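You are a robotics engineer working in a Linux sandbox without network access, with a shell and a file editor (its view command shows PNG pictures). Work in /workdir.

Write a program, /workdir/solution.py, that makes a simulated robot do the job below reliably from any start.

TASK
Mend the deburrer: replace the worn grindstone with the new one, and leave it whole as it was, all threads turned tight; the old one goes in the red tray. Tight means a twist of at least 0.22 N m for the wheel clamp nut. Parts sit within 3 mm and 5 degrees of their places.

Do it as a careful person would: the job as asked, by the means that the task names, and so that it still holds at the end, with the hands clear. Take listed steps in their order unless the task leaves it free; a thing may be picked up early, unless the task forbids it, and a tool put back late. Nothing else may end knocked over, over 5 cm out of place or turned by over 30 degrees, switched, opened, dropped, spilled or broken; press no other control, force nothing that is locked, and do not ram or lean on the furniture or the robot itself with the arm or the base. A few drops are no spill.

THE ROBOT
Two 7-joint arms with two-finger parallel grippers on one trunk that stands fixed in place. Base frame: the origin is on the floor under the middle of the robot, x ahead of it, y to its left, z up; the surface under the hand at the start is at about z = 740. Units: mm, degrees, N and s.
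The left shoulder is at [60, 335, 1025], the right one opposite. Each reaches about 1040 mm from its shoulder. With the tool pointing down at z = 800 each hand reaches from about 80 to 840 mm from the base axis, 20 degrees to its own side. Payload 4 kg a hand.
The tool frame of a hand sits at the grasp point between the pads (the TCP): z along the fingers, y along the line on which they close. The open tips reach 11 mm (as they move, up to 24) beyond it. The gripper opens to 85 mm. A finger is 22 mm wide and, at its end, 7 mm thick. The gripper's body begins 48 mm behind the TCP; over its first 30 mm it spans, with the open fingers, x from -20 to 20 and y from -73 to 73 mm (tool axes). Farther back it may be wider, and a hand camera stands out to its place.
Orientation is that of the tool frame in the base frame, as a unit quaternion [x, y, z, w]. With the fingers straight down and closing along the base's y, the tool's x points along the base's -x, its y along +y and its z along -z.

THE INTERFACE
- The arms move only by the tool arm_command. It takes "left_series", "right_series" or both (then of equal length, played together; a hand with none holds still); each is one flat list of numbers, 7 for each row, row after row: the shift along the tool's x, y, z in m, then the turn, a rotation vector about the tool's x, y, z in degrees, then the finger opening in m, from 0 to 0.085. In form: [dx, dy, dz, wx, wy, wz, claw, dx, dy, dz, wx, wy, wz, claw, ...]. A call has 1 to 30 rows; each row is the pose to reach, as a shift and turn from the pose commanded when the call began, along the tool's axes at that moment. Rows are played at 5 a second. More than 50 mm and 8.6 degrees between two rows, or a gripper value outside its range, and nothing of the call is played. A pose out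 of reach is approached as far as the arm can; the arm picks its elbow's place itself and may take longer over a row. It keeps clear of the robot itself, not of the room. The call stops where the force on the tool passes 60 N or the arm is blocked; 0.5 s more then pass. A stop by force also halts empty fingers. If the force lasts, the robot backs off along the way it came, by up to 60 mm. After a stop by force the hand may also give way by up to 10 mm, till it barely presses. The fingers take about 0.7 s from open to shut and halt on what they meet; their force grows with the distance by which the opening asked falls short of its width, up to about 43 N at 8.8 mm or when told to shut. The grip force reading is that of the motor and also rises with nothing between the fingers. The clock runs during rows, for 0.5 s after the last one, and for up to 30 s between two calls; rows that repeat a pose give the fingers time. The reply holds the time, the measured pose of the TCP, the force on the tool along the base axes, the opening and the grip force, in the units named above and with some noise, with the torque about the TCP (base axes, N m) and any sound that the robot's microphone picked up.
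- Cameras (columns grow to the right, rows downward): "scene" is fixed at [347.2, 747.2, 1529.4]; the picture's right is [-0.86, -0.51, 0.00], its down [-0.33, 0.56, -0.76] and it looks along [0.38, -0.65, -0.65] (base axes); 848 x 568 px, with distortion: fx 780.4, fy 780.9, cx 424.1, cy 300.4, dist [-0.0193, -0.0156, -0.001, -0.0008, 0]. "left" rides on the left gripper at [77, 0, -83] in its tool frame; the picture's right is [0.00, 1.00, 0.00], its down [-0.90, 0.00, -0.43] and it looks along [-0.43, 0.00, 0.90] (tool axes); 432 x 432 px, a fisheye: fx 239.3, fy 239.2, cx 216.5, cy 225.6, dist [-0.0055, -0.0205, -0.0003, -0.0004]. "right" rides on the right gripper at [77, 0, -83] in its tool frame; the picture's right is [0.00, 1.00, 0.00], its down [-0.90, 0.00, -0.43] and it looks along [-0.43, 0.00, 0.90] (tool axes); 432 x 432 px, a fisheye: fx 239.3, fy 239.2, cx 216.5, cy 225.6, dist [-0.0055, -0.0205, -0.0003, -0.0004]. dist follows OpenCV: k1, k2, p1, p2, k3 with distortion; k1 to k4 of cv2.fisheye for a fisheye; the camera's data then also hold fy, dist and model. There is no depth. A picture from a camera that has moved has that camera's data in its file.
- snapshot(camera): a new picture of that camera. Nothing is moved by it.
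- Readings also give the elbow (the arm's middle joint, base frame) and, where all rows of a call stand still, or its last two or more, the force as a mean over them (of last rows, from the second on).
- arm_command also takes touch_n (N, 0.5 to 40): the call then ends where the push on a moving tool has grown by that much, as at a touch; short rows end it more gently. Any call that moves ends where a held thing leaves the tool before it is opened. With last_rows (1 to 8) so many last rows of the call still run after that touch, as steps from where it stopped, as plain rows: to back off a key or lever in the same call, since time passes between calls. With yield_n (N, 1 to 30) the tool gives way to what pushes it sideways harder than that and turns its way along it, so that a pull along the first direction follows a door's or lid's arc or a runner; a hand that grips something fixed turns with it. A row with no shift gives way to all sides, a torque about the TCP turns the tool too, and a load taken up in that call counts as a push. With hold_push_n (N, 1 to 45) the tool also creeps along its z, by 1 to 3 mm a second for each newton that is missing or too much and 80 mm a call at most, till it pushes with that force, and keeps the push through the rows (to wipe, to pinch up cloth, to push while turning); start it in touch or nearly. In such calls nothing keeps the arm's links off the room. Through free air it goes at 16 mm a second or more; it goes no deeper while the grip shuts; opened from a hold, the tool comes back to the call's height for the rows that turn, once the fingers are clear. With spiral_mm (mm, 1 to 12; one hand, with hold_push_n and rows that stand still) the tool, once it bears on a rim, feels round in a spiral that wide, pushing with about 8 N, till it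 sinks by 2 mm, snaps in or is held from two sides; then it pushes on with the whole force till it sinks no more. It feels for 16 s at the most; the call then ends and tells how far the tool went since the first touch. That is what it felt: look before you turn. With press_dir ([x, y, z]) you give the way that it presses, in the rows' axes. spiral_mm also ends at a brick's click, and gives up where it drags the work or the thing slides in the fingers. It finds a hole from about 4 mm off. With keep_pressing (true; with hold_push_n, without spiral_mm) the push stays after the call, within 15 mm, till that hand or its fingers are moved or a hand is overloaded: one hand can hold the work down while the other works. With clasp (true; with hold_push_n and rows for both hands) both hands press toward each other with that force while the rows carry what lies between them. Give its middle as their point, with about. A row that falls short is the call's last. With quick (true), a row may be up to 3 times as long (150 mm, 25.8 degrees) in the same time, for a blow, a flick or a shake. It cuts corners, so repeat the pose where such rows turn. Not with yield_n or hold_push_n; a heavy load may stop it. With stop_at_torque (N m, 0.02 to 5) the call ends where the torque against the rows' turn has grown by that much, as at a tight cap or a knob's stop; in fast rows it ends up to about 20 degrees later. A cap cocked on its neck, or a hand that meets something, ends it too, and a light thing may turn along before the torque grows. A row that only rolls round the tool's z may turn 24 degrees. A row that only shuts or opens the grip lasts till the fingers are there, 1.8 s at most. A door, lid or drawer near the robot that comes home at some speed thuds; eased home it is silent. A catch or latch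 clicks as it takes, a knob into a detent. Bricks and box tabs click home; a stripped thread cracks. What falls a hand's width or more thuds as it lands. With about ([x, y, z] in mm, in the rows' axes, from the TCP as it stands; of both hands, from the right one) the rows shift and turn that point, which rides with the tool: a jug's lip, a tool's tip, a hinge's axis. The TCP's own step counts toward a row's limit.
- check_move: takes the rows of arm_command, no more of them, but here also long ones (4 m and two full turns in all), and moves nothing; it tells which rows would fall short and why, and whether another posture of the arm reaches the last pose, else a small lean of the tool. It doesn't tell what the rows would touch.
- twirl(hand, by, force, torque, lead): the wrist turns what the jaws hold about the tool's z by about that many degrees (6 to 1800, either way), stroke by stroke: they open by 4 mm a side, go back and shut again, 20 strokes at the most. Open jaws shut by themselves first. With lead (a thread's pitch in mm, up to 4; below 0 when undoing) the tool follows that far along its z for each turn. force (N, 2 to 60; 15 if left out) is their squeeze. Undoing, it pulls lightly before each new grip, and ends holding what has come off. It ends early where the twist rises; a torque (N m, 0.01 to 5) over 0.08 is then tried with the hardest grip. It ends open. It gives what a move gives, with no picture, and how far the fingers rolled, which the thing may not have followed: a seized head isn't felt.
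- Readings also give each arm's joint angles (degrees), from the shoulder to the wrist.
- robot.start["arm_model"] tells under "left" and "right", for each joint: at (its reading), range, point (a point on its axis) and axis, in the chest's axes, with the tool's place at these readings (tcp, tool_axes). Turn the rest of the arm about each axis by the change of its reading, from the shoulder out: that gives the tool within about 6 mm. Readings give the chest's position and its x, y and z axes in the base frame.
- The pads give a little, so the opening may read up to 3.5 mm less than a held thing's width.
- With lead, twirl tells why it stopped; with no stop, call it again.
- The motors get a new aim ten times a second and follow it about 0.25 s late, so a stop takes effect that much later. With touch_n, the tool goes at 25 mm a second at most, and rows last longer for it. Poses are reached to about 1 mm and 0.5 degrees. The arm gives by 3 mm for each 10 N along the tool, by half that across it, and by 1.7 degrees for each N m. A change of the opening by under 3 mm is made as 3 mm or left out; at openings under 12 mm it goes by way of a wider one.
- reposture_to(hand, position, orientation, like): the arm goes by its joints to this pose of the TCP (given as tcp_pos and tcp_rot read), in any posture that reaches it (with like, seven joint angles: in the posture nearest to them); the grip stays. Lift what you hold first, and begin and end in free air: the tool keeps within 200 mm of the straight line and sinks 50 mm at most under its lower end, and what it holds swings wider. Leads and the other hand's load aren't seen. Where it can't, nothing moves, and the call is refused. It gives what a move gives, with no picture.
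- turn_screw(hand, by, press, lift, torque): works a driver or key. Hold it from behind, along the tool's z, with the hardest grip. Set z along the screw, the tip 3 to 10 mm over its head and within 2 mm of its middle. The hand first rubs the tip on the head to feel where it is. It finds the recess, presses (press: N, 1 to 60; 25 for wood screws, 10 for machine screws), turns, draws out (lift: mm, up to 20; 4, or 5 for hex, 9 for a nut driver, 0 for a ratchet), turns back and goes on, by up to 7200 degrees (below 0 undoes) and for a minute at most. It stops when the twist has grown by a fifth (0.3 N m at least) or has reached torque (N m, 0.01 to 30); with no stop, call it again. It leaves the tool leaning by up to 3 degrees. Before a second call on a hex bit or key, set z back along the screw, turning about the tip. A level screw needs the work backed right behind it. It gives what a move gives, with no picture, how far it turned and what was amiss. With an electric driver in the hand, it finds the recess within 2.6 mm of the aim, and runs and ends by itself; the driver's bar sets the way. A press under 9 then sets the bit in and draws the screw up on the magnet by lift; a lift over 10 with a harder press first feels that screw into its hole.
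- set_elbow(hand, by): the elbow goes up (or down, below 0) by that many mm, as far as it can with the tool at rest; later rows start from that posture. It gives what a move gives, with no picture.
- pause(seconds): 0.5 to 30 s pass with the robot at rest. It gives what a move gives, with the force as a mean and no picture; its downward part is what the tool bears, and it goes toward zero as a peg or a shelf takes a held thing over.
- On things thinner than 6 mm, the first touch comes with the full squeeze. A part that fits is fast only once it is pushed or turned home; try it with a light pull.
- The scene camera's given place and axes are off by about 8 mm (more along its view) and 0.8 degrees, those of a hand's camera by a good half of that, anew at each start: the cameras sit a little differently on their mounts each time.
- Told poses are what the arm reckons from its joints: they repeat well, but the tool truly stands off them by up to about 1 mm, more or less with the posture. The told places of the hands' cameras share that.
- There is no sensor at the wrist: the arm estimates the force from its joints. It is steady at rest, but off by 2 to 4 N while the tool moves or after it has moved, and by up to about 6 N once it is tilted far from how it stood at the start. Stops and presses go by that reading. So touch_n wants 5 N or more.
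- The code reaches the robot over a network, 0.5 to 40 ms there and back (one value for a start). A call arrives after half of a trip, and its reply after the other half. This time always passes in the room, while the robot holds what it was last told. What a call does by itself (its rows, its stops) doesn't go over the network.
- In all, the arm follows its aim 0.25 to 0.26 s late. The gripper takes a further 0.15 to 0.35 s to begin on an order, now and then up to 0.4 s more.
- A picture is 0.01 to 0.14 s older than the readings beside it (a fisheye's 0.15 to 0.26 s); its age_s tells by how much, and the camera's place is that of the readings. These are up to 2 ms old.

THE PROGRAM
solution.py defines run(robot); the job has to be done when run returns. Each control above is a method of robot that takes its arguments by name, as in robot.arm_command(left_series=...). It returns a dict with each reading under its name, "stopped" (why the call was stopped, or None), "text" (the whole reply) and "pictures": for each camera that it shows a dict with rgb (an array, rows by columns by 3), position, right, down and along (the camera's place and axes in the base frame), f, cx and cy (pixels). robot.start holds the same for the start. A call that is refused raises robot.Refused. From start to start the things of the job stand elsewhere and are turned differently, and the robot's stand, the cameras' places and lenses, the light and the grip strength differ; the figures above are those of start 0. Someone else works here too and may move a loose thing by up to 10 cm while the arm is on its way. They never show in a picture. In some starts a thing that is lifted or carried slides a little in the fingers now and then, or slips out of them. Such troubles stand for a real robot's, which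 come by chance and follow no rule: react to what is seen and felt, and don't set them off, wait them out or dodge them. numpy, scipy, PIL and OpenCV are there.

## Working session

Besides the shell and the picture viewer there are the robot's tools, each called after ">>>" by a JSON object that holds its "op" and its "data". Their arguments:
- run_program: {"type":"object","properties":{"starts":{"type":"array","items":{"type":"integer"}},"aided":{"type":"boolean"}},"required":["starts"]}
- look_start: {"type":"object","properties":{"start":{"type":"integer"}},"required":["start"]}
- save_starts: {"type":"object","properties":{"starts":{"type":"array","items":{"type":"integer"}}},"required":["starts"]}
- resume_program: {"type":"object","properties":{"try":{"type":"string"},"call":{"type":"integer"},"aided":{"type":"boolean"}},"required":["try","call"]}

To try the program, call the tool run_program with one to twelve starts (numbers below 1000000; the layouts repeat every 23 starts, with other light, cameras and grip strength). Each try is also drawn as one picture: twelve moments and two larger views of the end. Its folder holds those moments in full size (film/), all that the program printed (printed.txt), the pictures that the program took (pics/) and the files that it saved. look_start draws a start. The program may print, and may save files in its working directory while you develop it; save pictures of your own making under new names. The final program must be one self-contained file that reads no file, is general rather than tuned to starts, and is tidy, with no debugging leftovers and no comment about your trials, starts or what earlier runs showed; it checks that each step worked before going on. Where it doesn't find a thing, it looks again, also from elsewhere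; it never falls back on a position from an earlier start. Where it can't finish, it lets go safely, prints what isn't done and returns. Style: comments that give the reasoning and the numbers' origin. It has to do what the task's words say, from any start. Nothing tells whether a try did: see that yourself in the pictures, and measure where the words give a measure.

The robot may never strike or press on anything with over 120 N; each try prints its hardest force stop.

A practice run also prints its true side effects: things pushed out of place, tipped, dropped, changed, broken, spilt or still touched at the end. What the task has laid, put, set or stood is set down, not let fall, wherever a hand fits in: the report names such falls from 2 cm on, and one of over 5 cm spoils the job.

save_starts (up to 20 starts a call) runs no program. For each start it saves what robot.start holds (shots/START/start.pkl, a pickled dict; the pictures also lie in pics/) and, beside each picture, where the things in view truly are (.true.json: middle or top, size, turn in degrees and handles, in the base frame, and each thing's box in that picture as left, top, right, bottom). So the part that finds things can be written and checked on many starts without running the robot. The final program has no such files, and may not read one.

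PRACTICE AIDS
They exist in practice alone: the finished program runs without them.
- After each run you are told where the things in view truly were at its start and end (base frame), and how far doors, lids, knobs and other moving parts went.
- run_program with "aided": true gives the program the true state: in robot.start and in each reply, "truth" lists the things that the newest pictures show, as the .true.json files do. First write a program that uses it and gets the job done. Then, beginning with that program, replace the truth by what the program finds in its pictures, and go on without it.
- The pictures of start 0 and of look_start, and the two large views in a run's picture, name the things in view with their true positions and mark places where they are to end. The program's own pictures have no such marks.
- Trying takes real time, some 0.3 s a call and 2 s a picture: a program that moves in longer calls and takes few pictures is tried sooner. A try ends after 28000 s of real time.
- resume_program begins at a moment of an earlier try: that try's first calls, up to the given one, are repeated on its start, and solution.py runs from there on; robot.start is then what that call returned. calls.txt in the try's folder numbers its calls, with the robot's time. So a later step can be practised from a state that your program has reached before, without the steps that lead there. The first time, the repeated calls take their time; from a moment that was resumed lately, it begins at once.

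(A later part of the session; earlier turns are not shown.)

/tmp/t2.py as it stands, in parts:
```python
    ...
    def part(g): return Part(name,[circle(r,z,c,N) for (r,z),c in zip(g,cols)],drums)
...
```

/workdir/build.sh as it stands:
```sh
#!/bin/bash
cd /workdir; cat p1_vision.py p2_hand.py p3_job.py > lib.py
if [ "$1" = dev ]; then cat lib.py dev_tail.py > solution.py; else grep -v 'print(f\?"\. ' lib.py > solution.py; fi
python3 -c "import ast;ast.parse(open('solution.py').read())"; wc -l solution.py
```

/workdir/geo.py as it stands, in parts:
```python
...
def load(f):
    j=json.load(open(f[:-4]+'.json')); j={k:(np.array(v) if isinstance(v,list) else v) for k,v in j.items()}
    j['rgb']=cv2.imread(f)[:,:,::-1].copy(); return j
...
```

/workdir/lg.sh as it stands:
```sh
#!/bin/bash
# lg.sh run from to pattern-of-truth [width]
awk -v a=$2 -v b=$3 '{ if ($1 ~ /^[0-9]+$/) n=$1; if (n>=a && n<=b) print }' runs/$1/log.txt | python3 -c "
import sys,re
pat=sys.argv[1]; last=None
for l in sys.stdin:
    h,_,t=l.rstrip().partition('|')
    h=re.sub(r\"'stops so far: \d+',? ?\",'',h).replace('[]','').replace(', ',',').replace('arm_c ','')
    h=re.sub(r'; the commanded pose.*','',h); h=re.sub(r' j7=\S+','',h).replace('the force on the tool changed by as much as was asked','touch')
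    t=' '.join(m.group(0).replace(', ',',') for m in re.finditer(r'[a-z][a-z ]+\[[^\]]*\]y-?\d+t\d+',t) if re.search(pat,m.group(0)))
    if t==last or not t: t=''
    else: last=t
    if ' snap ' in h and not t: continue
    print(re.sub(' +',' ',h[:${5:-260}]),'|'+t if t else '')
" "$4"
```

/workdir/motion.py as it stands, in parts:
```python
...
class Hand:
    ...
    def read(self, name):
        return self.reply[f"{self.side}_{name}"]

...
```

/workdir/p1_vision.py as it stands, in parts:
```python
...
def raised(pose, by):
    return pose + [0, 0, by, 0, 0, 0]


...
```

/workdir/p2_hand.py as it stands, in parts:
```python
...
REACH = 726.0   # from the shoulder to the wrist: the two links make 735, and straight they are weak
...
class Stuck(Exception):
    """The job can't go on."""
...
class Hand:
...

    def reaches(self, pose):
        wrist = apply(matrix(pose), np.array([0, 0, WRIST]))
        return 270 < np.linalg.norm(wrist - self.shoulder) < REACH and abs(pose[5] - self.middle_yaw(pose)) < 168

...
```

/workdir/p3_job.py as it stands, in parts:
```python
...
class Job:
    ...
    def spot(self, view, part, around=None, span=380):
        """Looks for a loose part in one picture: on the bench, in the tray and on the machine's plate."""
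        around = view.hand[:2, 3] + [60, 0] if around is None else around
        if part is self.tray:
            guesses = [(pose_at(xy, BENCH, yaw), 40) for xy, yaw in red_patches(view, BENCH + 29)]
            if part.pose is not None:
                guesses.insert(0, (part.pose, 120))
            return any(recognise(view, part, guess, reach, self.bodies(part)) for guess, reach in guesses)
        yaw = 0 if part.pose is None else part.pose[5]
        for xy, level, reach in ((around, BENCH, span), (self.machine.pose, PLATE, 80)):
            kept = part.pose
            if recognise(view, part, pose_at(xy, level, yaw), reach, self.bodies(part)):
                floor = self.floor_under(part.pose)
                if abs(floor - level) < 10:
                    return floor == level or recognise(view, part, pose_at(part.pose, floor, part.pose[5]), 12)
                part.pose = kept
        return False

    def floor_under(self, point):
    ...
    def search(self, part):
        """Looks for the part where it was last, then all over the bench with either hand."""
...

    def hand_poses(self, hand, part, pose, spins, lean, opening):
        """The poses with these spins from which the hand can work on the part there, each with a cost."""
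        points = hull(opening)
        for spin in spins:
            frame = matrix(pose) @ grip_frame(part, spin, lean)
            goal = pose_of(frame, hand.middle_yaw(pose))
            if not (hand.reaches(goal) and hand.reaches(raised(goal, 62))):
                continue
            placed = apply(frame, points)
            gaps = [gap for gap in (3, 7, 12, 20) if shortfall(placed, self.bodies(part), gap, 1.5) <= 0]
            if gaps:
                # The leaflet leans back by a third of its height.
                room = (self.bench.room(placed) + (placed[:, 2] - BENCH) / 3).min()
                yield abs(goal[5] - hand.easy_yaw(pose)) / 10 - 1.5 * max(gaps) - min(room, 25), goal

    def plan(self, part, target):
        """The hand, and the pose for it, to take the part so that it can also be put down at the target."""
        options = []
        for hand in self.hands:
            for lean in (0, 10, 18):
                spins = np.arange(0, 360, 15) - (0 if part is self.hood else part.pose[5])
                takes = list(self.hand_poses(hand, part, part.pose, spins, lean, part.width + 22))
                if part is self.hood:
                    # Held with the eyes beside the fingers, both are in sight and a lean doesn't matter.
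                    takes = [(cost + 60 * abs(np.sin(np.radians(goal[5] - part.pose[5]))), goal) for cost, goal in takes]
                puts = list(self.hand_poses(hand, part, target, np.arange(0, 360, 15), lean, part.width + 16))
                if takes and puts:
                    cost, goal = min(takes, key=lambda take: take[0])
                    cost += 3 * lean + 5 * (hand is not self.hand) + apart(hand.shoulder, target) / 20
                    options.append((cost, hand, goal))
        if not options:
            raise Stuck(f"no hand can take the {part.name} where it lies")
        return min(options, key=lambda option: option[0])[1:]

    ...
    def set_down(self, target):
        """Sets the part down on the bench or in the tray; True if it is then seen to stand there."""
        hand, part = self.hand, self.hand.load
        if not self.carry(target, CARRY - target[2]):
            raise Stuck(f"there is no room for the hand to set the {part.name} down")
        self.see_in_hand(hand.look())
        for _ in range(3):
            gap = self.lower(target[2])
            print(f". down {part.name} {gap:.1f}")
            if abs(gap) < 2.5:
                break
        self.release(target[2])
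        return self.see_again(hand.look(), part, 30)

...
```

View /workdir/runs/012_start25/film.png

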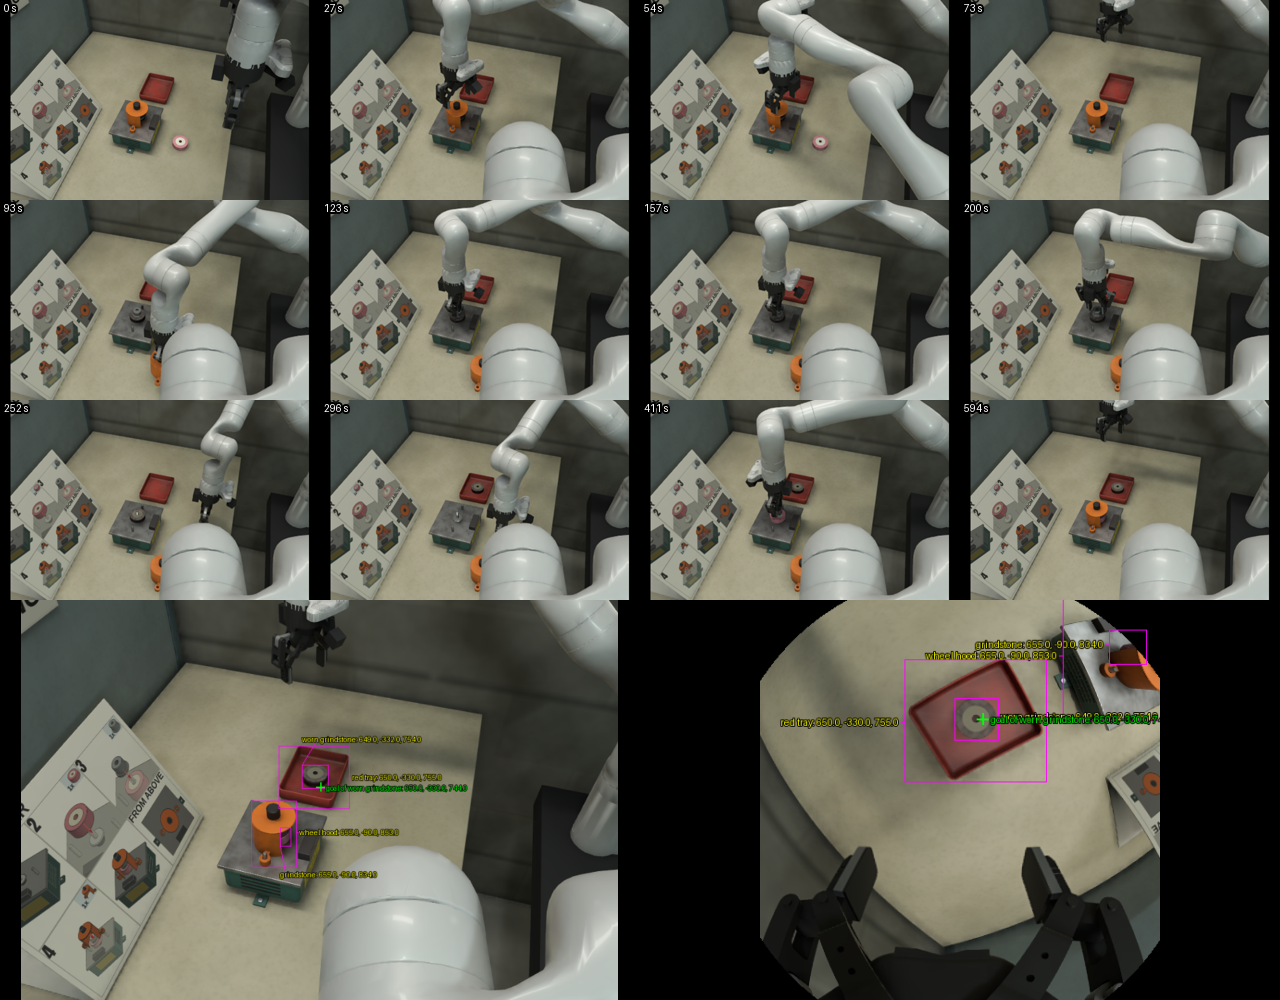

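```bash
cd /workdir; cat > ev.py <<'E'
"""events of aided runs: things that moved while not between the fingers, slips, stops, contacts"""
import pickle,sys,glob,re,numpy as np
for run in sys.argv[1:]:
  for d in sorted(glob.glob(f'runs/{run}*')):
    try: st,log=pickle.load(open(d+'/log.pkl','rb'))
    except Exception as e: print(d,e); continue
    last={t['name']:(t,0) for t in st.get('truth',[]) if 'centre' in t}; rd=st; held={}; out=[]; rel={}
    for n,name,kw,rep in log:
        if 'left_tcp_pos' in rep: rd=rep
        if rep.get('stopped') and 'changed by as much' not in rep['stopped'] and 'twist' not in rep['stopped']: out.append(f"{n} STOP {rep['stopped'][:110]}")
        for s in('left','right'):
            for k,(t,_) in last.items():
                if np.hypot(*(np.array(t['centre'])-rd[s+'_tcp_pos'])[:2])<15 and 0<rd[s+'_tcp_pos'][2]-t['centre'][2]<56 and rd[s+'_finger_force']>15: held[k]=n
        for t in rep.get('truth',[]):
            if 'centre' not in t: continue
            k=t['name']; c=np.array(t['centre'])
            inhand=any(np.hypot(*(c-rd[s+'_tcp_pos'])[:2])<22 and -5<rd[s+'_tcp_pos'][2]-c[2]<110 for s in('left','right'))
            if k in last:
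                o,on=last[k]; dd=c-o['centre']
                if np.linalg.norm(dd)>3 and not inhand: out.append(f"{n} MOVED {k} {o['centre']}(seen {on})->{t['centre']} tilt {t['tilt']} yaw {o['yaw']}->{t['yaw']}")
                elif abs(t['tilt']-o['tilt'])>2: out.append(f"{n} TILT {k} {t['centre']} {o['tilt']}->{t['tilt']}")
            last[k]=(t,n)
    txt=open(d+'/log.txt').read()
    le=[l.split()[0]+':'+re.search(r'the [a-z ]* leant[^\]\']*',l).group(0) for l in txt.split('\n') if 'leant' in l]
    ms=[l[3:130] for l in txt.split('\n') if l.startswith('>> ') and not l.startswith('>> .') and 'whole again' not in l]
    print(d[5:],len(log),*out,*le[:2],*ms,sep='\n   ')
E
python3 ev.py 012 007_start25 007_start29 007_start36
python3 - <<'E'
def sub(f, a, b):
    s=open(f).read(); assert s.count(a)==1, (f, a, s.count(a)); open(f,'w').write(s.replace(a,b))
f='/workdir/p3_job.py'
sub(f,'''            raise Stuck(f"there is no room for the hand to set the {part.name} down")
''','''            return False
''')
sub(f,'def hand_poses(self, hand, part, pose, spins, lean, opening):','def hand_poses(self, hand, part, pose, spins, lean, opening, spare=0):')
sub(f,'hand.reaches(goal) and hand.reaches(raised(goal, 62))','hand.reaches(goal, spare) and hand.reaches(raised(goal, 62), spare)')
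sub(f,'lean, part.width + 16))\n                if takes','lean, part.width + 16, 15))\n                if takes')
sub('/workdir/p2_hand.py','def reaches(self, pose):','def reaches(self, pose, spare=0):')
sub('/workdir/p2_hand.py','< REACH and','< REACH - spare and')
E
./build.sh dev
```

```text
012_start25
   255
   180 STOP stopped in row 3 (right hand): it sank and bears again, or is held from two sides; the commanded pose is now t
012_start26
   156
   Stopped: there is no room for the hand to set the worn stone down. Not done: put the worn stone in the tray, fit the new stone,
007_start25
   280
   97 STOP it has come off its thread and is still held
   153 MOVED grindstone [488.0, -77.0, 750.0](seen 152)->[447.0, -108.0, 750.0] tilt 0 yaw 170.0->168.0
   154 MOVED grindstone [447.0, -108.0, 750.0](seen 153)->[424.0, -126.0, 750.0] tilt 0 yaw 168.0->167.0
   carry wheel hood [  0.3   0.  -47.8] 0 -90.0 24.1 True None
   carry wheel hood [  0.1   0.  -48. ] 0 -90.0 24.1 True None
   carry wheel hood [ -0.2  -0.3 -47.9] 0 -90.0 24.1 True None
   carry wheel clamp nut [  0.5   0.1 -21.1] 0 89.0 29.2 True None
   carry wheel clamp nut [  0.1  -0.4 -20.9] 0 89.0 29.2 True None
   carry wheel clamp nut [  0.    0.5 -20.8] 0 89.0 29.2 True None
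   carry worn grindstone [  0.1  -0.3 -16. ] 0 -90.0 56.2 True None
   carry worn grindstone [ -0.1  -0.3 -15.7] 0 -90.0 56.2 True None
   carry worn grindstone [  0.1  -0.3 -16.5] 0 -90.0 56.2 True None
   carry worn grindstone [ -0.1  -0.1 -16.4] 0 -90.0 56.2 True None
   MOVED grindstone
   carry grindstone [ -0.4   0.1 -15.6] 0 168.0 54.7 True None
   carry grindstone [  0.1   0.4 -16.1] 0 168.0 54.7 True None
   carry grindstone [ -0.4  -0.1 -16.2] 0 168.0 54.7 True None
   high [655.5 -89.7 866.9] 850
   now [655.  -90.6 849.8]
   carry wheel clamp nut [ -0.2  -0.2 -18.9] 0 89.0 29.2 True None
   carry wheel clamp nut [ -0.1   0.1 -19. ] 0 89.0 29.2 True None
   carry wheel clamp nut [ -0.3  -0.7 -18.8] 0 89.0 29.2 True None
   carry wheel hood [ -0.4   0.  -48.6] 0 -90.0 24.1 True None
   carry wheel hood [  0.4  -0.5 -47.8] 0 -90.0 24.1 True None
   carry wheel hood [  0.6   0.1 -48.7] 0 -90.0 24.1 True None
007_start29
   319
   94 STOP it turns too hard, or the strokes slip, at about 0.49 N m
   134 MOVED wheel clamp nut [556.0, 11.0, 882.0](seen 133)->[603.0, 34.0, 827.0] tilt 101 yaw 73.0->128.0
   269 TILT wheel clamp nut [553.0, 9.0, 875.0] 98->89
   272 STOP the grip shut on nothing
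   272 MOVED wheel clamp nut [553.0, 9.0, 875.0](seen 271)->[450.0, -104.0, 750.0] tilt 0 yaw 99.0->174.0
   280 MOVED wheel hood [341.0, -50.0, 784.0](seen 279)->[380.0, 0.0, 783.0] tilt 0 yaw -90.0->-91.0
   carry wheel hood [  0.2   0.2 -48.8] 0 -90.0 23.9 True None
   carry wheel hood [  0.6   0.9 -49.2] 0 -90.0 23.9 True None
   carry wheel hood [  0.6   0.1 -48.8] 0 -90.0 23.9 True None
   carry wheel clamp nut [ -1.5   0.3 -41.9] 0 73.0 0.0 True None
   LOST wheel clamp nut [555.  10. 863.] 0
   carry wheel clamp nut [  0.4   1.  -23.5] 1 73.0 30.0 False None
   LOST wheel clamp nut [556.  11. 881.] 1
   carry wheel clamp nut [  1.2   0.7 -22.9] 1 73.0 30.0 False None
   LOST wheel clamp nut [556.  11. 882.] 1
   carry wheel clamp nut [ -1.9   1.8 -20.1] 100 123.0 34.9 True None
   carry wheel clamp nut [ -2.2   0.7 -20.6] 100 123.0 34.9 True None
   carry wheel clamp nut [ -1.9   1.4 -20. ] 100 123.0 34.9 True None
   high [324.8 120.  776.5] 769
   now [326.  118.7 776.4]
   carry worn grindstone [ -0.2  -0.9 -16.2] 0 -90.0 56.1 True None
   carry worn grindstone [ -0.5  -0.1 -16.8] 0 -90.0 56.1 True None
   carry worn grindstone [ -0.3  -0.2 -16.8] 0 -90.0 56.1 True None
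   carry worn grindstone [ -0.7  -0.7 -16.1] 0 -90.0 56.1 True None
   carry grindstone [ -0.1   0.  -16. ] 0 -11.0 56.1 True None
   carry grindstone [  0.    0.7 -15.7] 0 -11.0 56.1 True None
   carry grindstone [  0.2   0.2 -16. ] 0 -11.0 56.1 True None
   carry wheel clamp nut [ -1.1   1.4 -18.1] 100 122.0 37.2 True None
   carry wheel clamp nut [ -0.3   1.3 -17.9] 100 122.0 37.2 True None
   carry wheel clamp nut [ -0.5   1.3 -18.8] 100 122.0 37.2 True None
   high [555.4   9.3 893.8]
   now [553.1   8.2 891.8]
   MOVED wheel hood
   carry wheel hood [ -0.1   0.6 -48.1] 0 -91.0 23.9 True None
   carry wheel hood [ -0.1   0.6 -48.4] 0 -91.0 23.9 True None
   carry wheel hood [  0.2   0.  -49. ] 0 -91.0 23.9 True None
007_start36
   438
   67 STOP stopped in row 11 (right hand): the held thing left the tool; the commanded pose is now the measured one
   67 MOVED wheel hood [605.0, -90.0, 915.0](seen 66)->[449.0, -232.0, 785.0] tilt 0 yaw -90.0->-84.0
   68 MOVED wheel hood [449.0, -232.0, 785.0](seen 67)->[446.0, -230.0, 783.0] tilt 0 yaw -84.0->-83.0
   122 STOP it has come off its thread and is still held
   159 STOP stopped in row 7 (right hand): the held thing left the tool; the commanded pose is now the measured one
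   159 MOVED worn grindstone [605.0, -91.0, 883.0](seen 158)->[599.0, -223.0, 750.0] tilt 0 yaw -90.0->-91.0
   170 STOP stopped in row 4 (right hand): the force on the tool passed its limit at 60 N (the readings are from after the
   171 STOP stopped in row 3 (right hand): the force on the tool passed its limit at 66 N (the readings are from after the
   181 STOP stopped in row 4 (right hand): the force on the tool passed its limit at 72 N (the readings are from after the
   182 STOP stopped in row 3 (right hand): the force on the tool passed its limit at 68 N (the readings are from after the
   192 STOP stopped in row 4 (right hand): the force on the tool passed its limit at 74 N (the readings are from after the
   193 STOP stopped in row 3 (right hand): the force on the tool passed its limit at 66 N (the readings are from after the
   203 STOP stopped in row 4 (right hand): the force on the tool passed its limit at 60 N (the readings are from after the
   204 STOP stopped in row 3 (right hand): the force on the tool passed its limit at 67 N (the readings are from after the
   221 STOP stopped in row 4 (right hand): the force on the tool passed its limit at 60 N (the readings are from after the
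   222 STOP stopped in row 3 (right hand): the force on the tool passed its limit at 67 N (the readings are from after the
   232 STOP stopped in row 4 (right hand): the force on the tool passed its limit at 76 N (the readings are from after the
   233 STOP stopped in row 3 (right hand): the force on the tool passed its limit at 67 N (the readings are from after the
   250 STOP stopped in row 4 (right hand): the force on the tool passed its limit at 77 N (the readings are from after the
   251 STOP stopped in row 2 (right hand): the force on the tool passed its limit at 60 N (the readings are from after the
   268 STOP stopped in row 4 (right hand): the force on the tool passed its limit at 60 N (the readings are from after the
   269 STOP stopped in row 3 (right hand): the force on the tool passed its limit at 66 N (the readings are from after the
   279 STOP stopped in row 4 (right hand): the force on the tool passed its limit at 70 N (the readings are from after the
   280 STOP stopped in row 3 (right hand): the force on the tool passed its limit at 65 N (the readings are from after the
   290 STOP stopped in row 4 (right hand): the force on the tool passed its limit at 76 N (the readings are from after the
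   291 STOP stopped in row 3 (right hand): the force on the tool passed its limit at 66 N (the readings are from after the
   301 STOP stopped in row 4 (right hand): the force on the tool passed its limit at 75 N (the readings are from after the
   302 STOP stopped in row 3 (right hand): the force on the tool passed its limit at 65 N (the readings are from after the
   434 MOVED wheel hood [607.0, -88.0, 880.0](seen 433)->[771.0, -84.0, 795.0] tilt 135 yaw -84.0->-105.0
   435 MOVED wheel hood [771.0, -84.0, 795.0](seen 434)->[724.0, -55.0, 781.0] tilt 141 yaw -105.0->-164.0
   carry wheel hood [ -0.3   0.4 -48.1] 0 -90.0 24.0 True None
   carry wheel hood [  14.5   32.9 -179.9] 0 -83.0 0.0 False None
   LOST wheel hood [ 446. -230.  783.] 0
   carry wheel hood [ -0.1  -0.4 -48.4] 0 -83.0 23.6 True None
   carry wheel hood [ -0.1  -0.2 -48.6] 0 -83.0 23.6 True None
   carry wheel hood [  0.1  -0.1 -48.5] 0 -83.0 23.6 True None
   carry wheel clamp nut [ -0.3  -0.7 -20.9] 0 99.0 28.7 True None
   carry wheel clamp nut [ -0.4   0.4 -21. ] 1 99.0 28.7 True None
   carry wheel clamp nut [  0.4   0.4 -21. ] 1 99.0 28.7 True None
   carry worn grindstone [  0.2  -0.4 -16.9] 0 -90.0 55.9 True None
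   carry worn grindstone [  -2.    30.4 -149.7] 0 -91.0 0.0 False None
   LOST worn grindstone [ 599. -223.  750.] 0
   MOVED late worn grindstone
   MOVED late worn grindstone
   MOVED late worn grindstone
   MOVED late worn grindstone
   carry worn grindstone [  -4.4  -16.  -149.5] 0 -91.0 0.0 True None
   LOST worn grindstone [ 599. -223.  750.] 0
   MOVED late worn grindstone
   MOVED late worn grindstone
   MOVED worn grindstone
   MOVED late worn grindstone
   carry worn grindstone [  -2.7  -19.6 -148.1] 0 -91.0 0.0 True None
   LOST worn grindstone [ 599. -223.  750.] 0
   MOVED late worn grindstone
   MOVED late worn grindstone
   MOVED late worn grindstone
   MOVED late worn grindstone
   carry worn grindstone [  -6.1  -20.7 -148.3] 0 -91.0 0.0 True None
   LOST worn grindstone [ 599. -223.  750.] 0
   carry grindstone [  1.   -0.1 -15.7] 0 154.0 55.9 True None
   carry grindstone [  0.2   0.7 -15.8] 0 154.0 55.9 True None
   carry grindstone [  0.2   0.3 -15.4] 0 154.0 55.9 True None
   high [604.8 -90.4 866.6] 850
   now [603.6 -90.6 849.6]
   carry wheel clamp nut [ -0.6   0.2 -18.6] 0 99.0 29.6 True None
   carry wheel clamp nut [ -0.3  -0.3 -18. ] 0 99.0 29.6 True None
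   carry wheel clamp nut [ -0.3  -0.2 -17.9] 0 99.0 29.6 True None
   carry wheel hood [  0.2  -0.3 -48.4] 0 -83.0 23.6 True None
   carry wheel hood [  0.4  -0.3 -48.5] 0 -83.0 23.6 True None
   carry wheel hood [  0.9  -0.2 -48.2] 0 -83.0 23.6 True None
   high [605.8 -89.7 928. ] 902
   now [606.4 -90.9 927. ]
1098 solution.py
```

>>> {"op": "run_program", "data": {"starts": [3,24,27,28,29,30,31,33,34,35,36,37], "aided": true}}

```text
start 3: the program ran to its end; ended at 657 s after 285 calls; force stops 0; side effects: none; picture: runs/013_start3/film.png
truly, at the start (base frame, mm): grindstone middle [561.0, 334.0, 750.0], turned -130.0 degrees; wheel hood middle [655.0, 60.0, 853.0], turned -90.0 degrees; wheel clamp nut middle [655.0, 60.0, 854.0], turned -90.0 degrees; worn grindstone middle [655.0, 60.0, 834.0], turned -90.0 degrees; red tray top [650.0, -180.0, 744.0], turned -90.0 degrees; red tray middle [650.0, -180.0, 755.0], turned -90.0 degrees
truly, at the end (base frame, mm): grindstone middle [655.0, 59.0, 834.0], turned -115.0 degrees; wheel hood middle [655.0, 60.0, 853.0], turned -90.0 degrees; wheel clamp nut middle [655.0, 60.0, 854.0], turned -98.0 degrees; worn grindstone middle [647.0, -182.0, 754.0], turned -90.0 degrees; red tray top [650.0, -180.0, 744.0], turned -90.0 degrees; red tray middle [650.0, -180.0, 755.0], turned -90.0 degrees
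285 The deburrer has its new stone and is whole again; the worn stone lies in the tray.

start 24: the program ran to its end; ended at 726 s after 279 calls; force stops 0; side effects: none; picture: runs/013_start24/film.png
truly, at the start (base frame, mm): grindstone middle [652.0, 229.0, 750.0], turned -43.0 degrees; wheel hood middle [655.0, 10.0, 853.0], turned -90.0 degrees; wheel clamp nut middle [655.0, 10.0, 854.0], turned -90.0 degrees; worn grindstone middle [655.0, 10.0, 834.0], turned -90.0 degrees; red tray top [650.0, -230.0, 744.0], turned -90.0 degrees; red tray middle [650.0, -230.0, 755.0], turned -90.0 degrees
truly, at the end (base frame, mm): grindstone middle [655.0, 10.0, 834.0], turned -8.0 degrees; wheel hood middle [656.0, 10.0, 853.0], turned -90.0 degrees; wheel clamp nut middle [655.0, 10.0, 854.0], turned -28.0 degrees; worn grindstone middle [649.0, -229.0, 754.0], turned -59.0 degrees; red tray top [650.0, -230.0, 744.0], turned -90.0 degrees; red tray middle [650.0, -230.0, 755.0], turned -90.0 degrees
279 The deburrer has its new stone and is whole again; the worn stone lies in the tray.

start 27: the program ran to its end; ended at 632 s after 261 calls; force stops 0; side effects: none; picture: runs/013_start27/film.png
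truly, at the start (base frame, mm): grindstone middle [683.0, 181.0, 750.0], turned 110.0 degrees; wheel hood middle [655.0, 10.0, 853.0], turned -90.0 degrees; wheel clamp nut middle [655.0, 10.0, 854.0], turned -90.0 degrees; worn grindstone middle [655.0, 10.0, 834.0], turned -90.0 degrees; red tray top [650.0, -230.0, 744.0], turned -90.0 degrees; red tray middle [650.0, -230.0, 755.0], turned -90.0 degrees
truly, at the end (base frame, mm): grindstone middle [655.0, 10.0, 834.0], turned 152.0 degrees; wheel hood middle [656.0, 10.0, 853.0], turned -90.0 degrees; worn grindstone middle [649.0, -229.0, 754.0], turned -75.0 degrees; red tray top [650.0, -230.0, 744.0], turned -90.0 degrees; red tray middle [650.0, -230.0, 755.0], turned -90.0 degrees
261 The deburrer has its new stone and is whole again; the worn stone lies in the tray.

start 28: the program ran to its end; ended at 618 s after 261 calls; force stops 0; side effects: none; picture: runs/013_start28/film.png
truly, at the start (base frame, mm): grindstone middle [591.0, 231.0, 750.0], turned 175.0 degrees; wheel hood middle [655.0, -40.0, 853.0], turned -90.0 degrees; worn grindstone middle [655.0, -40.0, 834.0], turned -90.0 degrees; red tray top [650.0, -280.0, 744.0], turned -90.0 degrees
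truly, at the end (base frame, mm): grindstone middle [655.0, -40.0, 834.0], turned -155.0 degrees; wheel hood middle [656.0, -40.0, 853.0], turned -90.0 degrees; wheel clamp nut middle [655.0, -40.0, 854.0], turned 158.0 degrees; worn grindstone middle [648.0, -280.0, 754.0], turned -75.0 degrees; red tray top [650.0, -280.0, 744.0], turned -90.0 degrees; red tray middle [650.0, -280.0, 755.0], turned -90.0 degrees
261 The deburrer has its new stone and is whole again; the worn stone lies in the tray.

start 29: the program ran to its end; ended at 883 s after 274 calls; force stops 0; side effects: none; picture: runs/013_start29/film.png
truly, at the start (base frame, mm): grindstone middle [478.0, 274.0, 750.0], turned -11.0 degrees; wheel hood middle [555.0, 10.0, 853.0], turned -90.0 degrees; wheel clamp nut middle [555.0, 10.0, 854.0], turned -90.0 degrees; worn grindstone middle [555.0, 10.0, 834.0], turned -90.0 degrees; red tray top [550.0, -230.0, 744.0], turned -90.0 degrees; deburrer leaflet middle [788.0, 285.0, 873.0], turned -103.0 degrees; red tray middle [550.0, -230.0, 755.0], turned -90.0 degrees
truly, at the end (base frame, mm): grindstone middle [555.0, 10.0, 834.0], turned 19.0 degrees; wheel hood middle [556.0, 10.0, 853.0], turned -90.0 degrees; wheel clamp nut middle [555.0, 10.0, 854.0], turned -6.0 degrees; worn grindstone middle [549.0, -233.0, 754.0], turned -61.0 degrees; red tray top [550.0, -230.0, 744.0], turned -90.0 degrees; red tray middle [550.0, -230.0, 755.0], turned -90.0 degrees
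274 The deburrer has its new stone and is whole again; the worn stone lies in the tray.

start 30: the program ran to its end; ended at 622 s after 259 calls; force stops 0; side effects: none; picture: runs/013_start30/film.png
truly, at the start (base frame, mm): grindstone middle [770.0, 212.0, 750.0], turned -175.0 degrees; wheel hood middle [655.0, 10.0, 853.0], turned -90.0 degrees; wheel clamp nut middle [655.0, 10.0, 854.0], turned -90.0 degrees; worn grindstone middle [655.0, 10.0, 834.0], turned -90.0 degrees; red tray top [650.0, -230.0, 744.0], turned -90.0 degrees; red tray middle [650.0, -230.0, 755.0], turned -90.0 degrees
truly, at the end (base frame, mm): grindstone middle [655.0, 10.0, 834.0], turned -144.0 degrees; wheel hood middle [656.0, 9.0, 853.0], turned -90.0 degrees; worn grindstone middle [650.0, -231.0, 754.0], turned -76.0 degrees; red tray top [650.0, -230.0, 744.0], turned -90.0 degrees; red tray middle [650.0, -230.0, 755.0], turned -90.0 degrees
259 The deburrer has its new stone and is whole again; the worn stone lies in the tray.

start 31: the program ran to its end; ended at 159 s after 100 calls; force stops 0; side effects: none; picture: runs/013_start31/film.png
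truly, at the start (base frame, mm): grindstone middle [695.0, 130.0, 750.0], turned -73.0 degrees; wheel hood middle [655.0, -40.0, 853.0], turned -90.0 degrees; wheel clamp nut middle [655.0, -40.0, 854.0], turned -90.0 degrees; worn grindstone middle [655.0, -40.0, 834.0], turned -90.0 degrees; red tray top [650.0, -280.0, 744.0], turned -90.0 degrees; red tray middle [650.0, -280.0, 755.0], turned -90.0 degrees
truly, at the end (base frame, mm): grindstone middle [695.0, 130.0, 750.0], turned -73.0 degrees; wheel hood middle [884.0, -17.0, 774.0], turned -75.0 degrees; wheel clamp nut middle [655.0, -40.0, 854.0], turned -90.0 degrees; worn grindstone middle [655.0, -40.0, 834.0], turned -90.0 degrees; red tray top [650.0, -280.0, 744.0], turned -90.0 degrees; red tray middle [650.0, -280.0, 755.0], turned -90.0 degrees
60 The hood slipped; looking for it.
100 Stopped: the hood is nowhere to be seen. Not done: take the hood off, take the nut off, put the worn stone in the tray, fit the new stone, put the nut on, tighten the nut, put the hood back, take the hands clear.

start 33: the program ran to its end; ended at 617 s after 254 calls; force stops 0; side effects: none; picture: runs/013_start33/film.png
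truly, at the start (base frame, mm): grindstone middle [596.0, 270.0, 750.0], turned -12.0 degrees; wheel hood middle [655.0, 10.0, 853.0], turned -90.0 degrees; wheel clamp nut middle [655.0, 10.0, 854.0], turned -90.0 degrees; worn grindstone middle [655.0, 10.0, 834.0], turned -90.0 degrees; red tray top [650.0, -230.0, 744.0], turned -90.0 degrees; red tray middle [650.0, -230.0, 755.0], turned -90.0 degrees
truly, at the end (base frame, mm): grindstone middle [655.0, 10.0, 834.0], turned 17.0 degrees; wheel hood middle [655.0, 10.0, 853.0], turned -90.0 degrees; worn grindstone middle [649.0, -232.0, 754.0], turned -75.0 degrees; red tray top [650.0, -230.0, 744.0], turned -90.0 degrees; red tray middle [650.0, -230.0, 755.0], turned -90.0 degrees
254 The deburrer has its new stone and is whole again; the worn stone lies in the tray.

start 34: the program ran to its end; ended at 511 s after 291 calls; force stops 0; side effects: none; picture: runs/013_start34/film.png
truly, at the start (base frame, mm): grindstone middle [599.0, 287.0, 750.0], turned 16.0 degrees; wheel hood middle [655.0, 60.0, 853.0], turned -90.0 degrees; wheel clamp nut middle [655.0, 60.0, 854.0], turned -90.0 degrees; worn grindstone middle [655.0, 60.0, 834.0], turned -90.0 degrees; red tray top [650.0, -180.0, 744.0], turned -90.0 degrees; red tray middle [650.0, -180.0, 755.0], turned -90.0 degrees
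truly, at the end (base frame, mm): grindstone middle [599.0, 287.0, 750.0], turned 16.0 degrees; wheel hood middle [472.0, 147.0, 783.0], turned -90.0 degrees; wheel clamp nut middle [655.0, 60.0, 863.0], turned 176.0 degrees; worn grindstone middle [655.0, 60.0, 834.0], turned -90.0 degrees; red tray top [650.0, -180.0, 744.0], turned -90.0 degrees; red tray middle [650.0, -180.0, 755.0], turned -90.0 degrees
131 The nut slipped; looking for it.
291 Stopped: the hand doesn't get round the nut. Not done: take the nut off, put the worn stone in the tray, fit the new stone, put the nut on, tighten the nut, put the hood back, take the hands clear.

start 35: the program ran to its end; ended at 643 s after 269 calls; force stops 0; side effects: none; picture: runs/013_start35/film.png
truly, at the start (base frame, mm): grindstone middle [675.0, 102.0, 750.0], turned 32.0 degrees; wheel hood middle [555.0, -90.0, 853.0], turned -90.0 degrees; wheel clamp nut middle [555.0, -90.0, 854.0], turned -90.0 degrees; worn grindstone middle [555.0, -90.0, 834.0], turned -90.0 degrees; red tray top [550.0, -330.0, 744.0], turned -90.0 degrees; red tray middle [550.0, -330.0, 755.0], turned -90.0 degrees
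truly, at the end (base frame, mm): grindstone middle [555.0, -90.0, 834.0], turned 77.0 degrees; wheel hood middle [555.0, -90.0, 853.0], turned -90.0 degrees; worn grindstone middle [550.0, -330.0, 754.0], turned -75.0 degrees; red tray top [550.0, -330.0, 744.0], turned -90.0 degrees; red tray middle [550.0, -330.0, 755.0], turned -90.0 degrees
269 The deburrer has its new stone and is whole again; the worn stone lies in the tray.

start 36: the program ran to its end; ended at 898 s after 299 calls; force stops 0; side effects: none; picture: runs/013_start36/film.png
truly, at the start (base frame, mm): grindstone middle [572.0, 60.0, 750.0], turned 154.0 degrees; wheel hood middle [605.0, -90.0, 853.0], turned -90.0 degrees; wheel clamp nut middle [605.0, -90.0, 854.0], turned -90.0 degrees; worn grindstone middle [605.0, -90.0, 834.0], turned -90.0 degrees; red tray top [600.0, -330.0, 744.0], turned -90.0 degrees; red tray middle [600.0, -330.0, 755.0], turned -90.0 degrees
truly, at the end (base frame, mm): grindstone middle [605.0, -90.0, 834.0], turned 169.0 degrees; wheel hood middle [605.0, -90.0, 853.0], turned -90.0 degrees; wheel clamp nut middle [605.0, -90.0, 854.0], turned 167.0 degrees; worn grindstone middle [600.0, -330.0, 754.0], turned -75.0 degrees; red tray top [600.0, -330.0, 744.0], turned -90.0 degrees; red tray middle [600.0, -330.0, 755.0], turned -90.0 degrees
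59 The hood slipped; looking for it.
299 The deburrer has its new stone and is whole again; the worn stone lies in the tray.

start 37: the program ran to its end; ended at 610 s after 260 calls; force stops 0; side effects: none; picture: runs/013_start37/film.png
truly, at the start (base frame, mm): grindstone middle [586.0, 195.0, 750.0], turned -173.0 degrees; wheel hood middle [555.0, 10.0, 853.0], turned -90.0 degrees; wheel clamp nut middle [555.0, 10.0, 854.0], turned -90.0 degrees; worn grindstone middle [555.0, 10.0, 834.0], turned -90.0 degrees; red tray top [550.0, -230.0, 744.0], turned -90.0 degrees; red tray middle [550.0, -230.0, 755.0], turned -90.0 degrees
truly, at the end (base frame, mm): grindstone middle [556.0, 10.0, 834.0], turned -143.0 degrees; wheel hood middle [556.0, 9.0, 853.0], turned -90.0 degrees; wheel clamp nut middle [555.0, 10.0, 854.0], turned -155.0 degrees; worn grindstone middle [550.0, -230.0, 754.0], turned -75.0 degrees; red tray top [550.0, -230.0, 744.0], turned -90.0 degrees; red tray middle [550.0, -230.0, 755.0], turned -90.0 degrees
260 The deburrer has its new stone and is whole again; the worn stone lies in the tray.
```

```bash
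cd /workdir; cp lib.py lib_v1.py
sed -i "s/and 'twist' not in rep\['stopped'\]/and 'twist' not in rep['stopped'] and 'it sank' not in rep['stopped']/" ev.py; python3 ev.py 013 | cut -c1-170; for r in 29 36; do grep -E '^>> . (on spindle nut|stroke|mount|spiral)' runs/013_start$r/log.txt | cut -c6-40 | tr '\n' ';'; echo; done
```

```text
013_start24
   279
   253 TILT wheel hood [486.0, 130.0, 818.0] 0->3
   259 TILT wheel hood [651.0, 9.0, 892.0] 4->7
   268 TILT wheel hood [653.0, 9.0, 887.0] 6->3
   271 TILT wheel hood [655.0, 10.0, 886.0] 3->0
013_start27
   261
   61 TILT wheel hood [485.0, 129.0, 818.0] 0->3
   64 TILT wheel hood [488.0, 128.0, 784.0] 3->0
013_start28
   261
013_start29
   274
013_start3
   285
   198 MOVED wheel clamp nut [454.0, 4.0, 750.0](seen 197)->[471.0, -56.0, 750.0] tilt 0 yaw -106.0->-98.0
013_start30
   259
013_start31
   100
   60 STOP stopped in row 11 (right hand): the held thing left the tool; the commanded pose is now the measured one
   60 MOVED wheel hood [655.0, -40.0, 853.0](seen 59)->[805.0, -35.0, 809.0] tilt 161 yaw -90.0->-81.0
   61 MOVED wheel hood [805.0, -35.0, 809.0](seen 60)->[884.0, -17.0, 774.0] tilt 77 yaw -81.0->-75.0
   The hood slipped; looking for it.
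   Stopped: the hood is nowhere to be seen. Not done: take the hood off, take the nut off, put the worn stone in the tray, fit the
013_start33
   254
013_start34
   291
   131 STOP stopped in row 4 (left hand): the held thing left the tool; the commanded pose is now the measured one
   The nut slipped; looking for it.
   Stopped: the hand doesn't get round the nut. Not done: take the nut off, put the worn stone in the tray, fit the new stone, put
013_start35
   269
013_start36
   299
   59 STOP stopped in row 6 (right hand): the held thing left the tool; the commanded pose is now the measured one
   217 MOVED wheel clamp nut [419.0, -2.0, 750.0](seen 216)->[469.0, 36.0, 750.0] tilt 0 yaw -167.0->-173.0
   218 MOVED wheel clamp nut [469.0, 36.0, 750.0](seen 217)->[490.0, 52.0, 750.0] tilt 0 yaw -173.0->-172.0
   The hood slipped; looking for it.
013_start37
   260
   189 MOVED wheel clamp nut [355.0, -46.0, 750.0](seen 188)->[319.0, -56.0, 750.0] tilt 0 yaw -1.0->7.0
   190 MOVED wheel clamp nut [319.0, -56.0, 750.0](seen 189)->[276.0, -67.0, 750.0] tilt 0 yaw 7.0->26.0
on spindle nut 0.79 844.2;on spindle nut 0.90 844.3;stroke 1.3 [0.2, 1.5, -7.2];stroke 1.4 [-1.7, -2.9, -5.0];stroke 1.4 [-2.8, -0.7, -10.6];stroke 1.6 [-2.3, 0.3, -11.0];stroke 1.0 [-2.1, 1.3, -9.9];stroke 1.4 [0.7, -1.6, -4.6];stroke 1.6 [0.1, 0.7, -8.3];stroke 4.2 [0.4, -0.7, -0.8];mount new stone 0.2;mount nut 0.3;on spindle nut 0.92 853.1;on spindle nut 0.83 850.3;on spindle nut 0.90 847.4;on spindle nut 0.90 844.1;on spindle nut 0.79 844.0;on spindle nut 0.75 843.8;on spindle nut 0.85 844.3;on spindle nut 0.96 843.9;mount hood -0.1;
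on spindle nut 0.83 844.4;on spindle nut 0.79 844.3;stroke 1.0 [3.9, -0.6, -6.1];stroke 1.2 [3.1, -0.4, -4.9];stroke 1.1 [-2.9, -1.7, -8.2];stroke 0.8 [1.9, -1.4, -8.4];stroke 1.4 [3.9, -0.2, -4.7];stroke 0.9 [-3.4, -1.7, -5.3];stroke 0.8 [3.7, 0.4, -5.3];stroke 1.2 [3.5, -0.4, -6.5];stroke 4.2 [-0.4, 0.5, -1.4];mount new stone -0.1;mount nut -0.1;on spindle nut 0.92 853.4;on spindle nut 0.87 850.6;on spindle nut 0.85 847.5;on spindle nut 0.87 844.6;on spindle nut 0.92 844.3;on spindle nut 0.82 844.2;on spindle nut 0.77 843.7;on spindle nut 0.90 844.6;mount hood -0.3;
```

```bash
cd /workdir; ./lg.sh 013_start31 50 62 'hood' 200;  ./lg.sh 013_start34 120 146 'nut' 200
```

```text
51 snap right  |wheel hood[655,-40,853]y-90t0
>> . machine 0.97 [-0.46 -0.09 0. 0. 0. 0.06] 
>> . on spindle hood 0.73 810.3 
52 77.5 r [655.6,-39.9,937.4] [-0.0,0.0,-0.2] F[0.7,-2.2,0.4] w46.2 e[427,-254,1216]  
53 79.8 r [654.6,-39.2,902.0] [-0.1,-0.0,0.3] F[0.9,-1.4,0.5] w45.9 e[435,-264,1203] {'touch_n': 15}  
>> . machine 1.00 [0.4 0.02 0. 0. 0. 0.11] 
>> . on spindle hood 0.66 809.9 
56 81.8 r [655.2,-40.0,902.2] [-0.0,0.0,0.3] F[1.3,-1.3,-0.3] w46.2 e[436,-265,1203]  
57 83.5 r [655.1,-40.0,902.2] [-0.0,0.0,-0.1] F[1.1,-0.2,0.2] w24.1 e[435,-265,1204]  |wheel hood[655,-40,854]y-90t0
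59 snap right  |wheel hood[655,-40,853]y-90t0
>> . in hand hood 0.66 [-0.5 -0.1 0. 0. 0. -0. ] free 0.68 [-0.6 -0.2 0.3 -0. -0.3 0. ] -> [655. -39.8 809.9 0. 0. 0. ] 
60 86.9 r [655.5,-40.2,951.4] [-0.0,-0.1,-0.2] F[2.1,-0.1,0.0] w0.0 e[425,-250,1218] {'touch_n': 25} ['stopped in row 11 (right hand): the held thing left the tool |wheel hood[805,-35,809]y-81t161
>> The hood slipped; looking for it. 
61 88.2 r [655.1,-39.9,950.1] [0.0,-0.1,1.4] F[1.4,-0.2,-0.4] w85.3 e[425,-251,1219]  |wheel hood[884,-17,774]y-75t77
120 227.6 l [655.4,60.1,884.2] [0.1,0.0,0.3] F[2.2,-0.9,0.7] w44.1 e[431,279,1216]  
121 228.7 l [655.6,61.3,881.7] [0.1,-0.1,0.5] F[2.2,-2.4,0.8] w44.1 e[432,281,1216]  
122 230.6 l [655.6,61.0,882.0] [0.0,-0.1,0.5] F[2.0,-2.9,1.1] w29.9 e[432,281,1216]  
123 235.7 l [655.4,60.0,882.9] [-0.2,0.1,-89.8] F[-0.8,-0.6,3.7] w29.9 e[342,78,1208]  
124 237.2 l [655.4,60.3,885.3] [-0.2,0.2,-89.9] F[-0.9,-4.0,-1.5] w29.9 e[343,79,1209]  
>> . stroke 3.3 [-0.9,-4.0,-1.5] 
125 238.9 l [655.3,60.3,886.2] [0.1,-0.2,-89.9] F[-0.8,-0.3,0.8] w44.1 e[341,77,1210]  
126 244.0 l [656.4,60.6,886.1] [0.0,-0.2,0.5] F[1.0,-1.3,-0.5] w44.1 e[434,284,1211]  
127 245.2 l [655.5,61.2,882.1] [0.1,0.2,0.1] F[-1.6,-1.7,-1.4] w44.1 e[435,283,1209]  
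128 246.9 l [655.4,61.2,882.3] [0.1,0.2,0.1] F[-1.8,-1.7,-1.4] w29.9 e[435,284,1209]  
129 252.0 l [655.0,60.6,882.1] [0.1,0.2,-89.7] F[0.1,-2.1,1.6] w29.9 e[346,96,1227]  
130 253.6 l [655.4,60.9,887.0] [0.1,0.2,-89.8] F[0.2,-1.2,-0.9] w29.9 e[346,97,1228]  
>> . stroke 4.7 [0.2,-1.2,-0.9] 
131 254.7 l [655.0,61.0,903.7] [0.1,0.2,-89.8] F[1.3,-2.4,-2.9] w0.0 e[345,101,1234] {'touch_n': 25} ['stopped in row 4 (left hand): the held thing left the tool 
>> The nut slipped; looking for it. 
132 261.3 l [654.2,61.1,950.0] [0.1,-0.2,60.4] F[1.2,-3.5,0.1] w85.3 e[359,170,1274]  
133 263.8 l [654.0,60.7,950.1] [0.0,-0.2,0.5] F[0.9,0.3,0.7] w85.3 e[366,187,1276]  
136 268.6 l [654.8,60.8,949.8] [0.0,0.2,90.0] F[0.8,-3.9,0.8] w85.3 e[358,162,1270]  
139 273.5 l [654.3,60.3,950.0] [-0.2,-0.1,-179.7] F[0.5,-2.1,0.5] w85.3 e[349,136,1262]  
142 280.8 l [589.6,53.0,1030.6] [0.3,-0.0,-3.1] F[1.2,-1.9,0.6] w85.3 e[311,197,1335]  
145 284.6 l [460.9,-111.1,1030.5] [-0.2,0.0,-23.0] F[1.9,-1.8,0.4] w85.3 e[255,128,1338]  
```

```bash
cd /workdir; sed -n 55,66p runs/013_start31/calls.txt | cut -c1-150; ls runs/013_start31/film; python3 - <<'E'
from vt import *
st,log=pickle.load(open('runs/013_start31/log.pkl','rb'))
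for n,name,kw,rep in log[56:64]:
    print(n,name,rep.get('clock'),{k:v for k,v in rep.items() if k in('sound','right_finger_force','right_width')},list(rep.get('pictures',{})),[ (t['centre'],t['tilt']) for t in rep.get('truth',[]) if t['name']=='wheel hood'])
print(log[59][3].keys())
E
grep -E "^60 " runs/013_start31/log.txt | cut -c1-520; grep -E "^59 " runs/013_start36/log.txt | cut -c1-420; ./lg.sh 013_start36 60 66 hood 150
```

```text
55 80.8 s snapshot
56 81.8 s arm_command
57 83.5 s arm_command
58 84.5 s pause
59 84.5 s snapshot
60 86.9 s arm_command
61 88.2 s arm_command
62 89.2 s pause
63 89.2 s snapshot
64 93.0 s arm_command
65 94.0 s pause
66 94.0 s snapshot
00_0s.png
01_11s.png
02_26s.png
03_37s.png
04_49s.png
05_65s.png
06_78s.png
07_89s.png
08_105s.png
09_122s.png
10_140s.png
11_159s.png
57 arm_command 83.5 {'right_width': 24.1, 'right_finger_force': 37.8} [] [([655.0, -40.0, 854.0], 0)]
58 pause 84.5 {'right_width': 24.1, 'right_finger_force': 38.1} [] [([655.0, -40.0, 853.0], 0)]
59 snapshot None {} ['right'] [([655.0, -40.0, 853.0], 0)]
60 arm_command 86.9 {'right_width': 0.0, 'right_finger_force': 28.1} [] [([805.0, -35.0, 809.0], 161)]
61 arm_command 88.2 {'right_width': 85.3, 'right_finger_force': 0.1} [] [([884.0, -17.0, 774.0], 77)]
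62 pause 89.2 {'right_width': 85.3, 'right_finger_force': 0.0} [] [([884.0, -17.0, 774.0], 77)]
63 snapshot None {} ['right'] [([884.0, -17.0, 774.0], 77)]
64 arm_command 93.0 {'right_width': 85.3, 'right_finger_force': 0.0} [] [([884.0, -17.0, 774.0], 77)]
dict_keys(['stopped', 'clock', 'left_tcp_pos', 'left_tcp_rot', 'left_force', 'left_wrist_torque', 'left_width', 'left_finger_force', 'left_joint angles', 'left_elbow', 'right_tcp_pos', 'right_tcp_rot', 'right_force', 'right_wrist_torque', 'right_width', 'right_finger_force', 'right_joint angles', 'right_elbow', "right joints allow a turn about the tool's z of", 'chest position', 'chest axes', 'stopped in row 11 (right hand)', 'truth', 'pictures'])
60 86.9 arm_c r [655.5, -40.2, 951.4] [-0.0, -0.1, -0.2] F[2.1, -0.1, 0.0] w0.0 e[425, -250, 1218] j7=138.2 {'touch_n': 25} ['stopped in row 11 (right hand): the held thing left the tool; the commanded pose is now the measured one'] | grindstone[695, 130, 750]y-73t0 wheel hood[805, -35, 809]y-81t161 worn grindst[655, -40, 834]y-90t0 red tray[650, -280, 755]y-90t0
59 86.3 arm_c r [605.4, -89.2, 928.6] [-0.0, -0.1, -0.2] F[0.1, 0.4, -0.6] w0.0 e[398, -323, 1276] j7=132.4 {'touch_n': 25} ['stopped in row 6 (right hand): the held thing left the tool; the commanded pose is now the measured one'] | grindstone[572, 60, 750]y154t0 wheel hood[606, -90, 853]y-90t0 wheel clamp [605, -90, 854]y-90t0 worn grindst[605, -90, 834]y-90t0 red tray[600, -330, 755]y-90t0
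60 87.6 r [605.1,-89.1,949.9] [0.1,-0.3,-0.6] F[0.3,-0.1,0.0] w85.2 e[392,-321,1284]  |wheel hood[606,-90,853]y-90t0
63 92.7 r [605.3,-89.3,950.0] [0.2,0.5,-90.5] F[1.0,-0.2,0.1] w85.2 e[369,-289,1308]  
66 98.1 r [605.3,-89.5,950.3] [-0.0,-0.1,179.0] F[-0.3,0.3,0.0] w85.2 e[344,-251,1326]  
```

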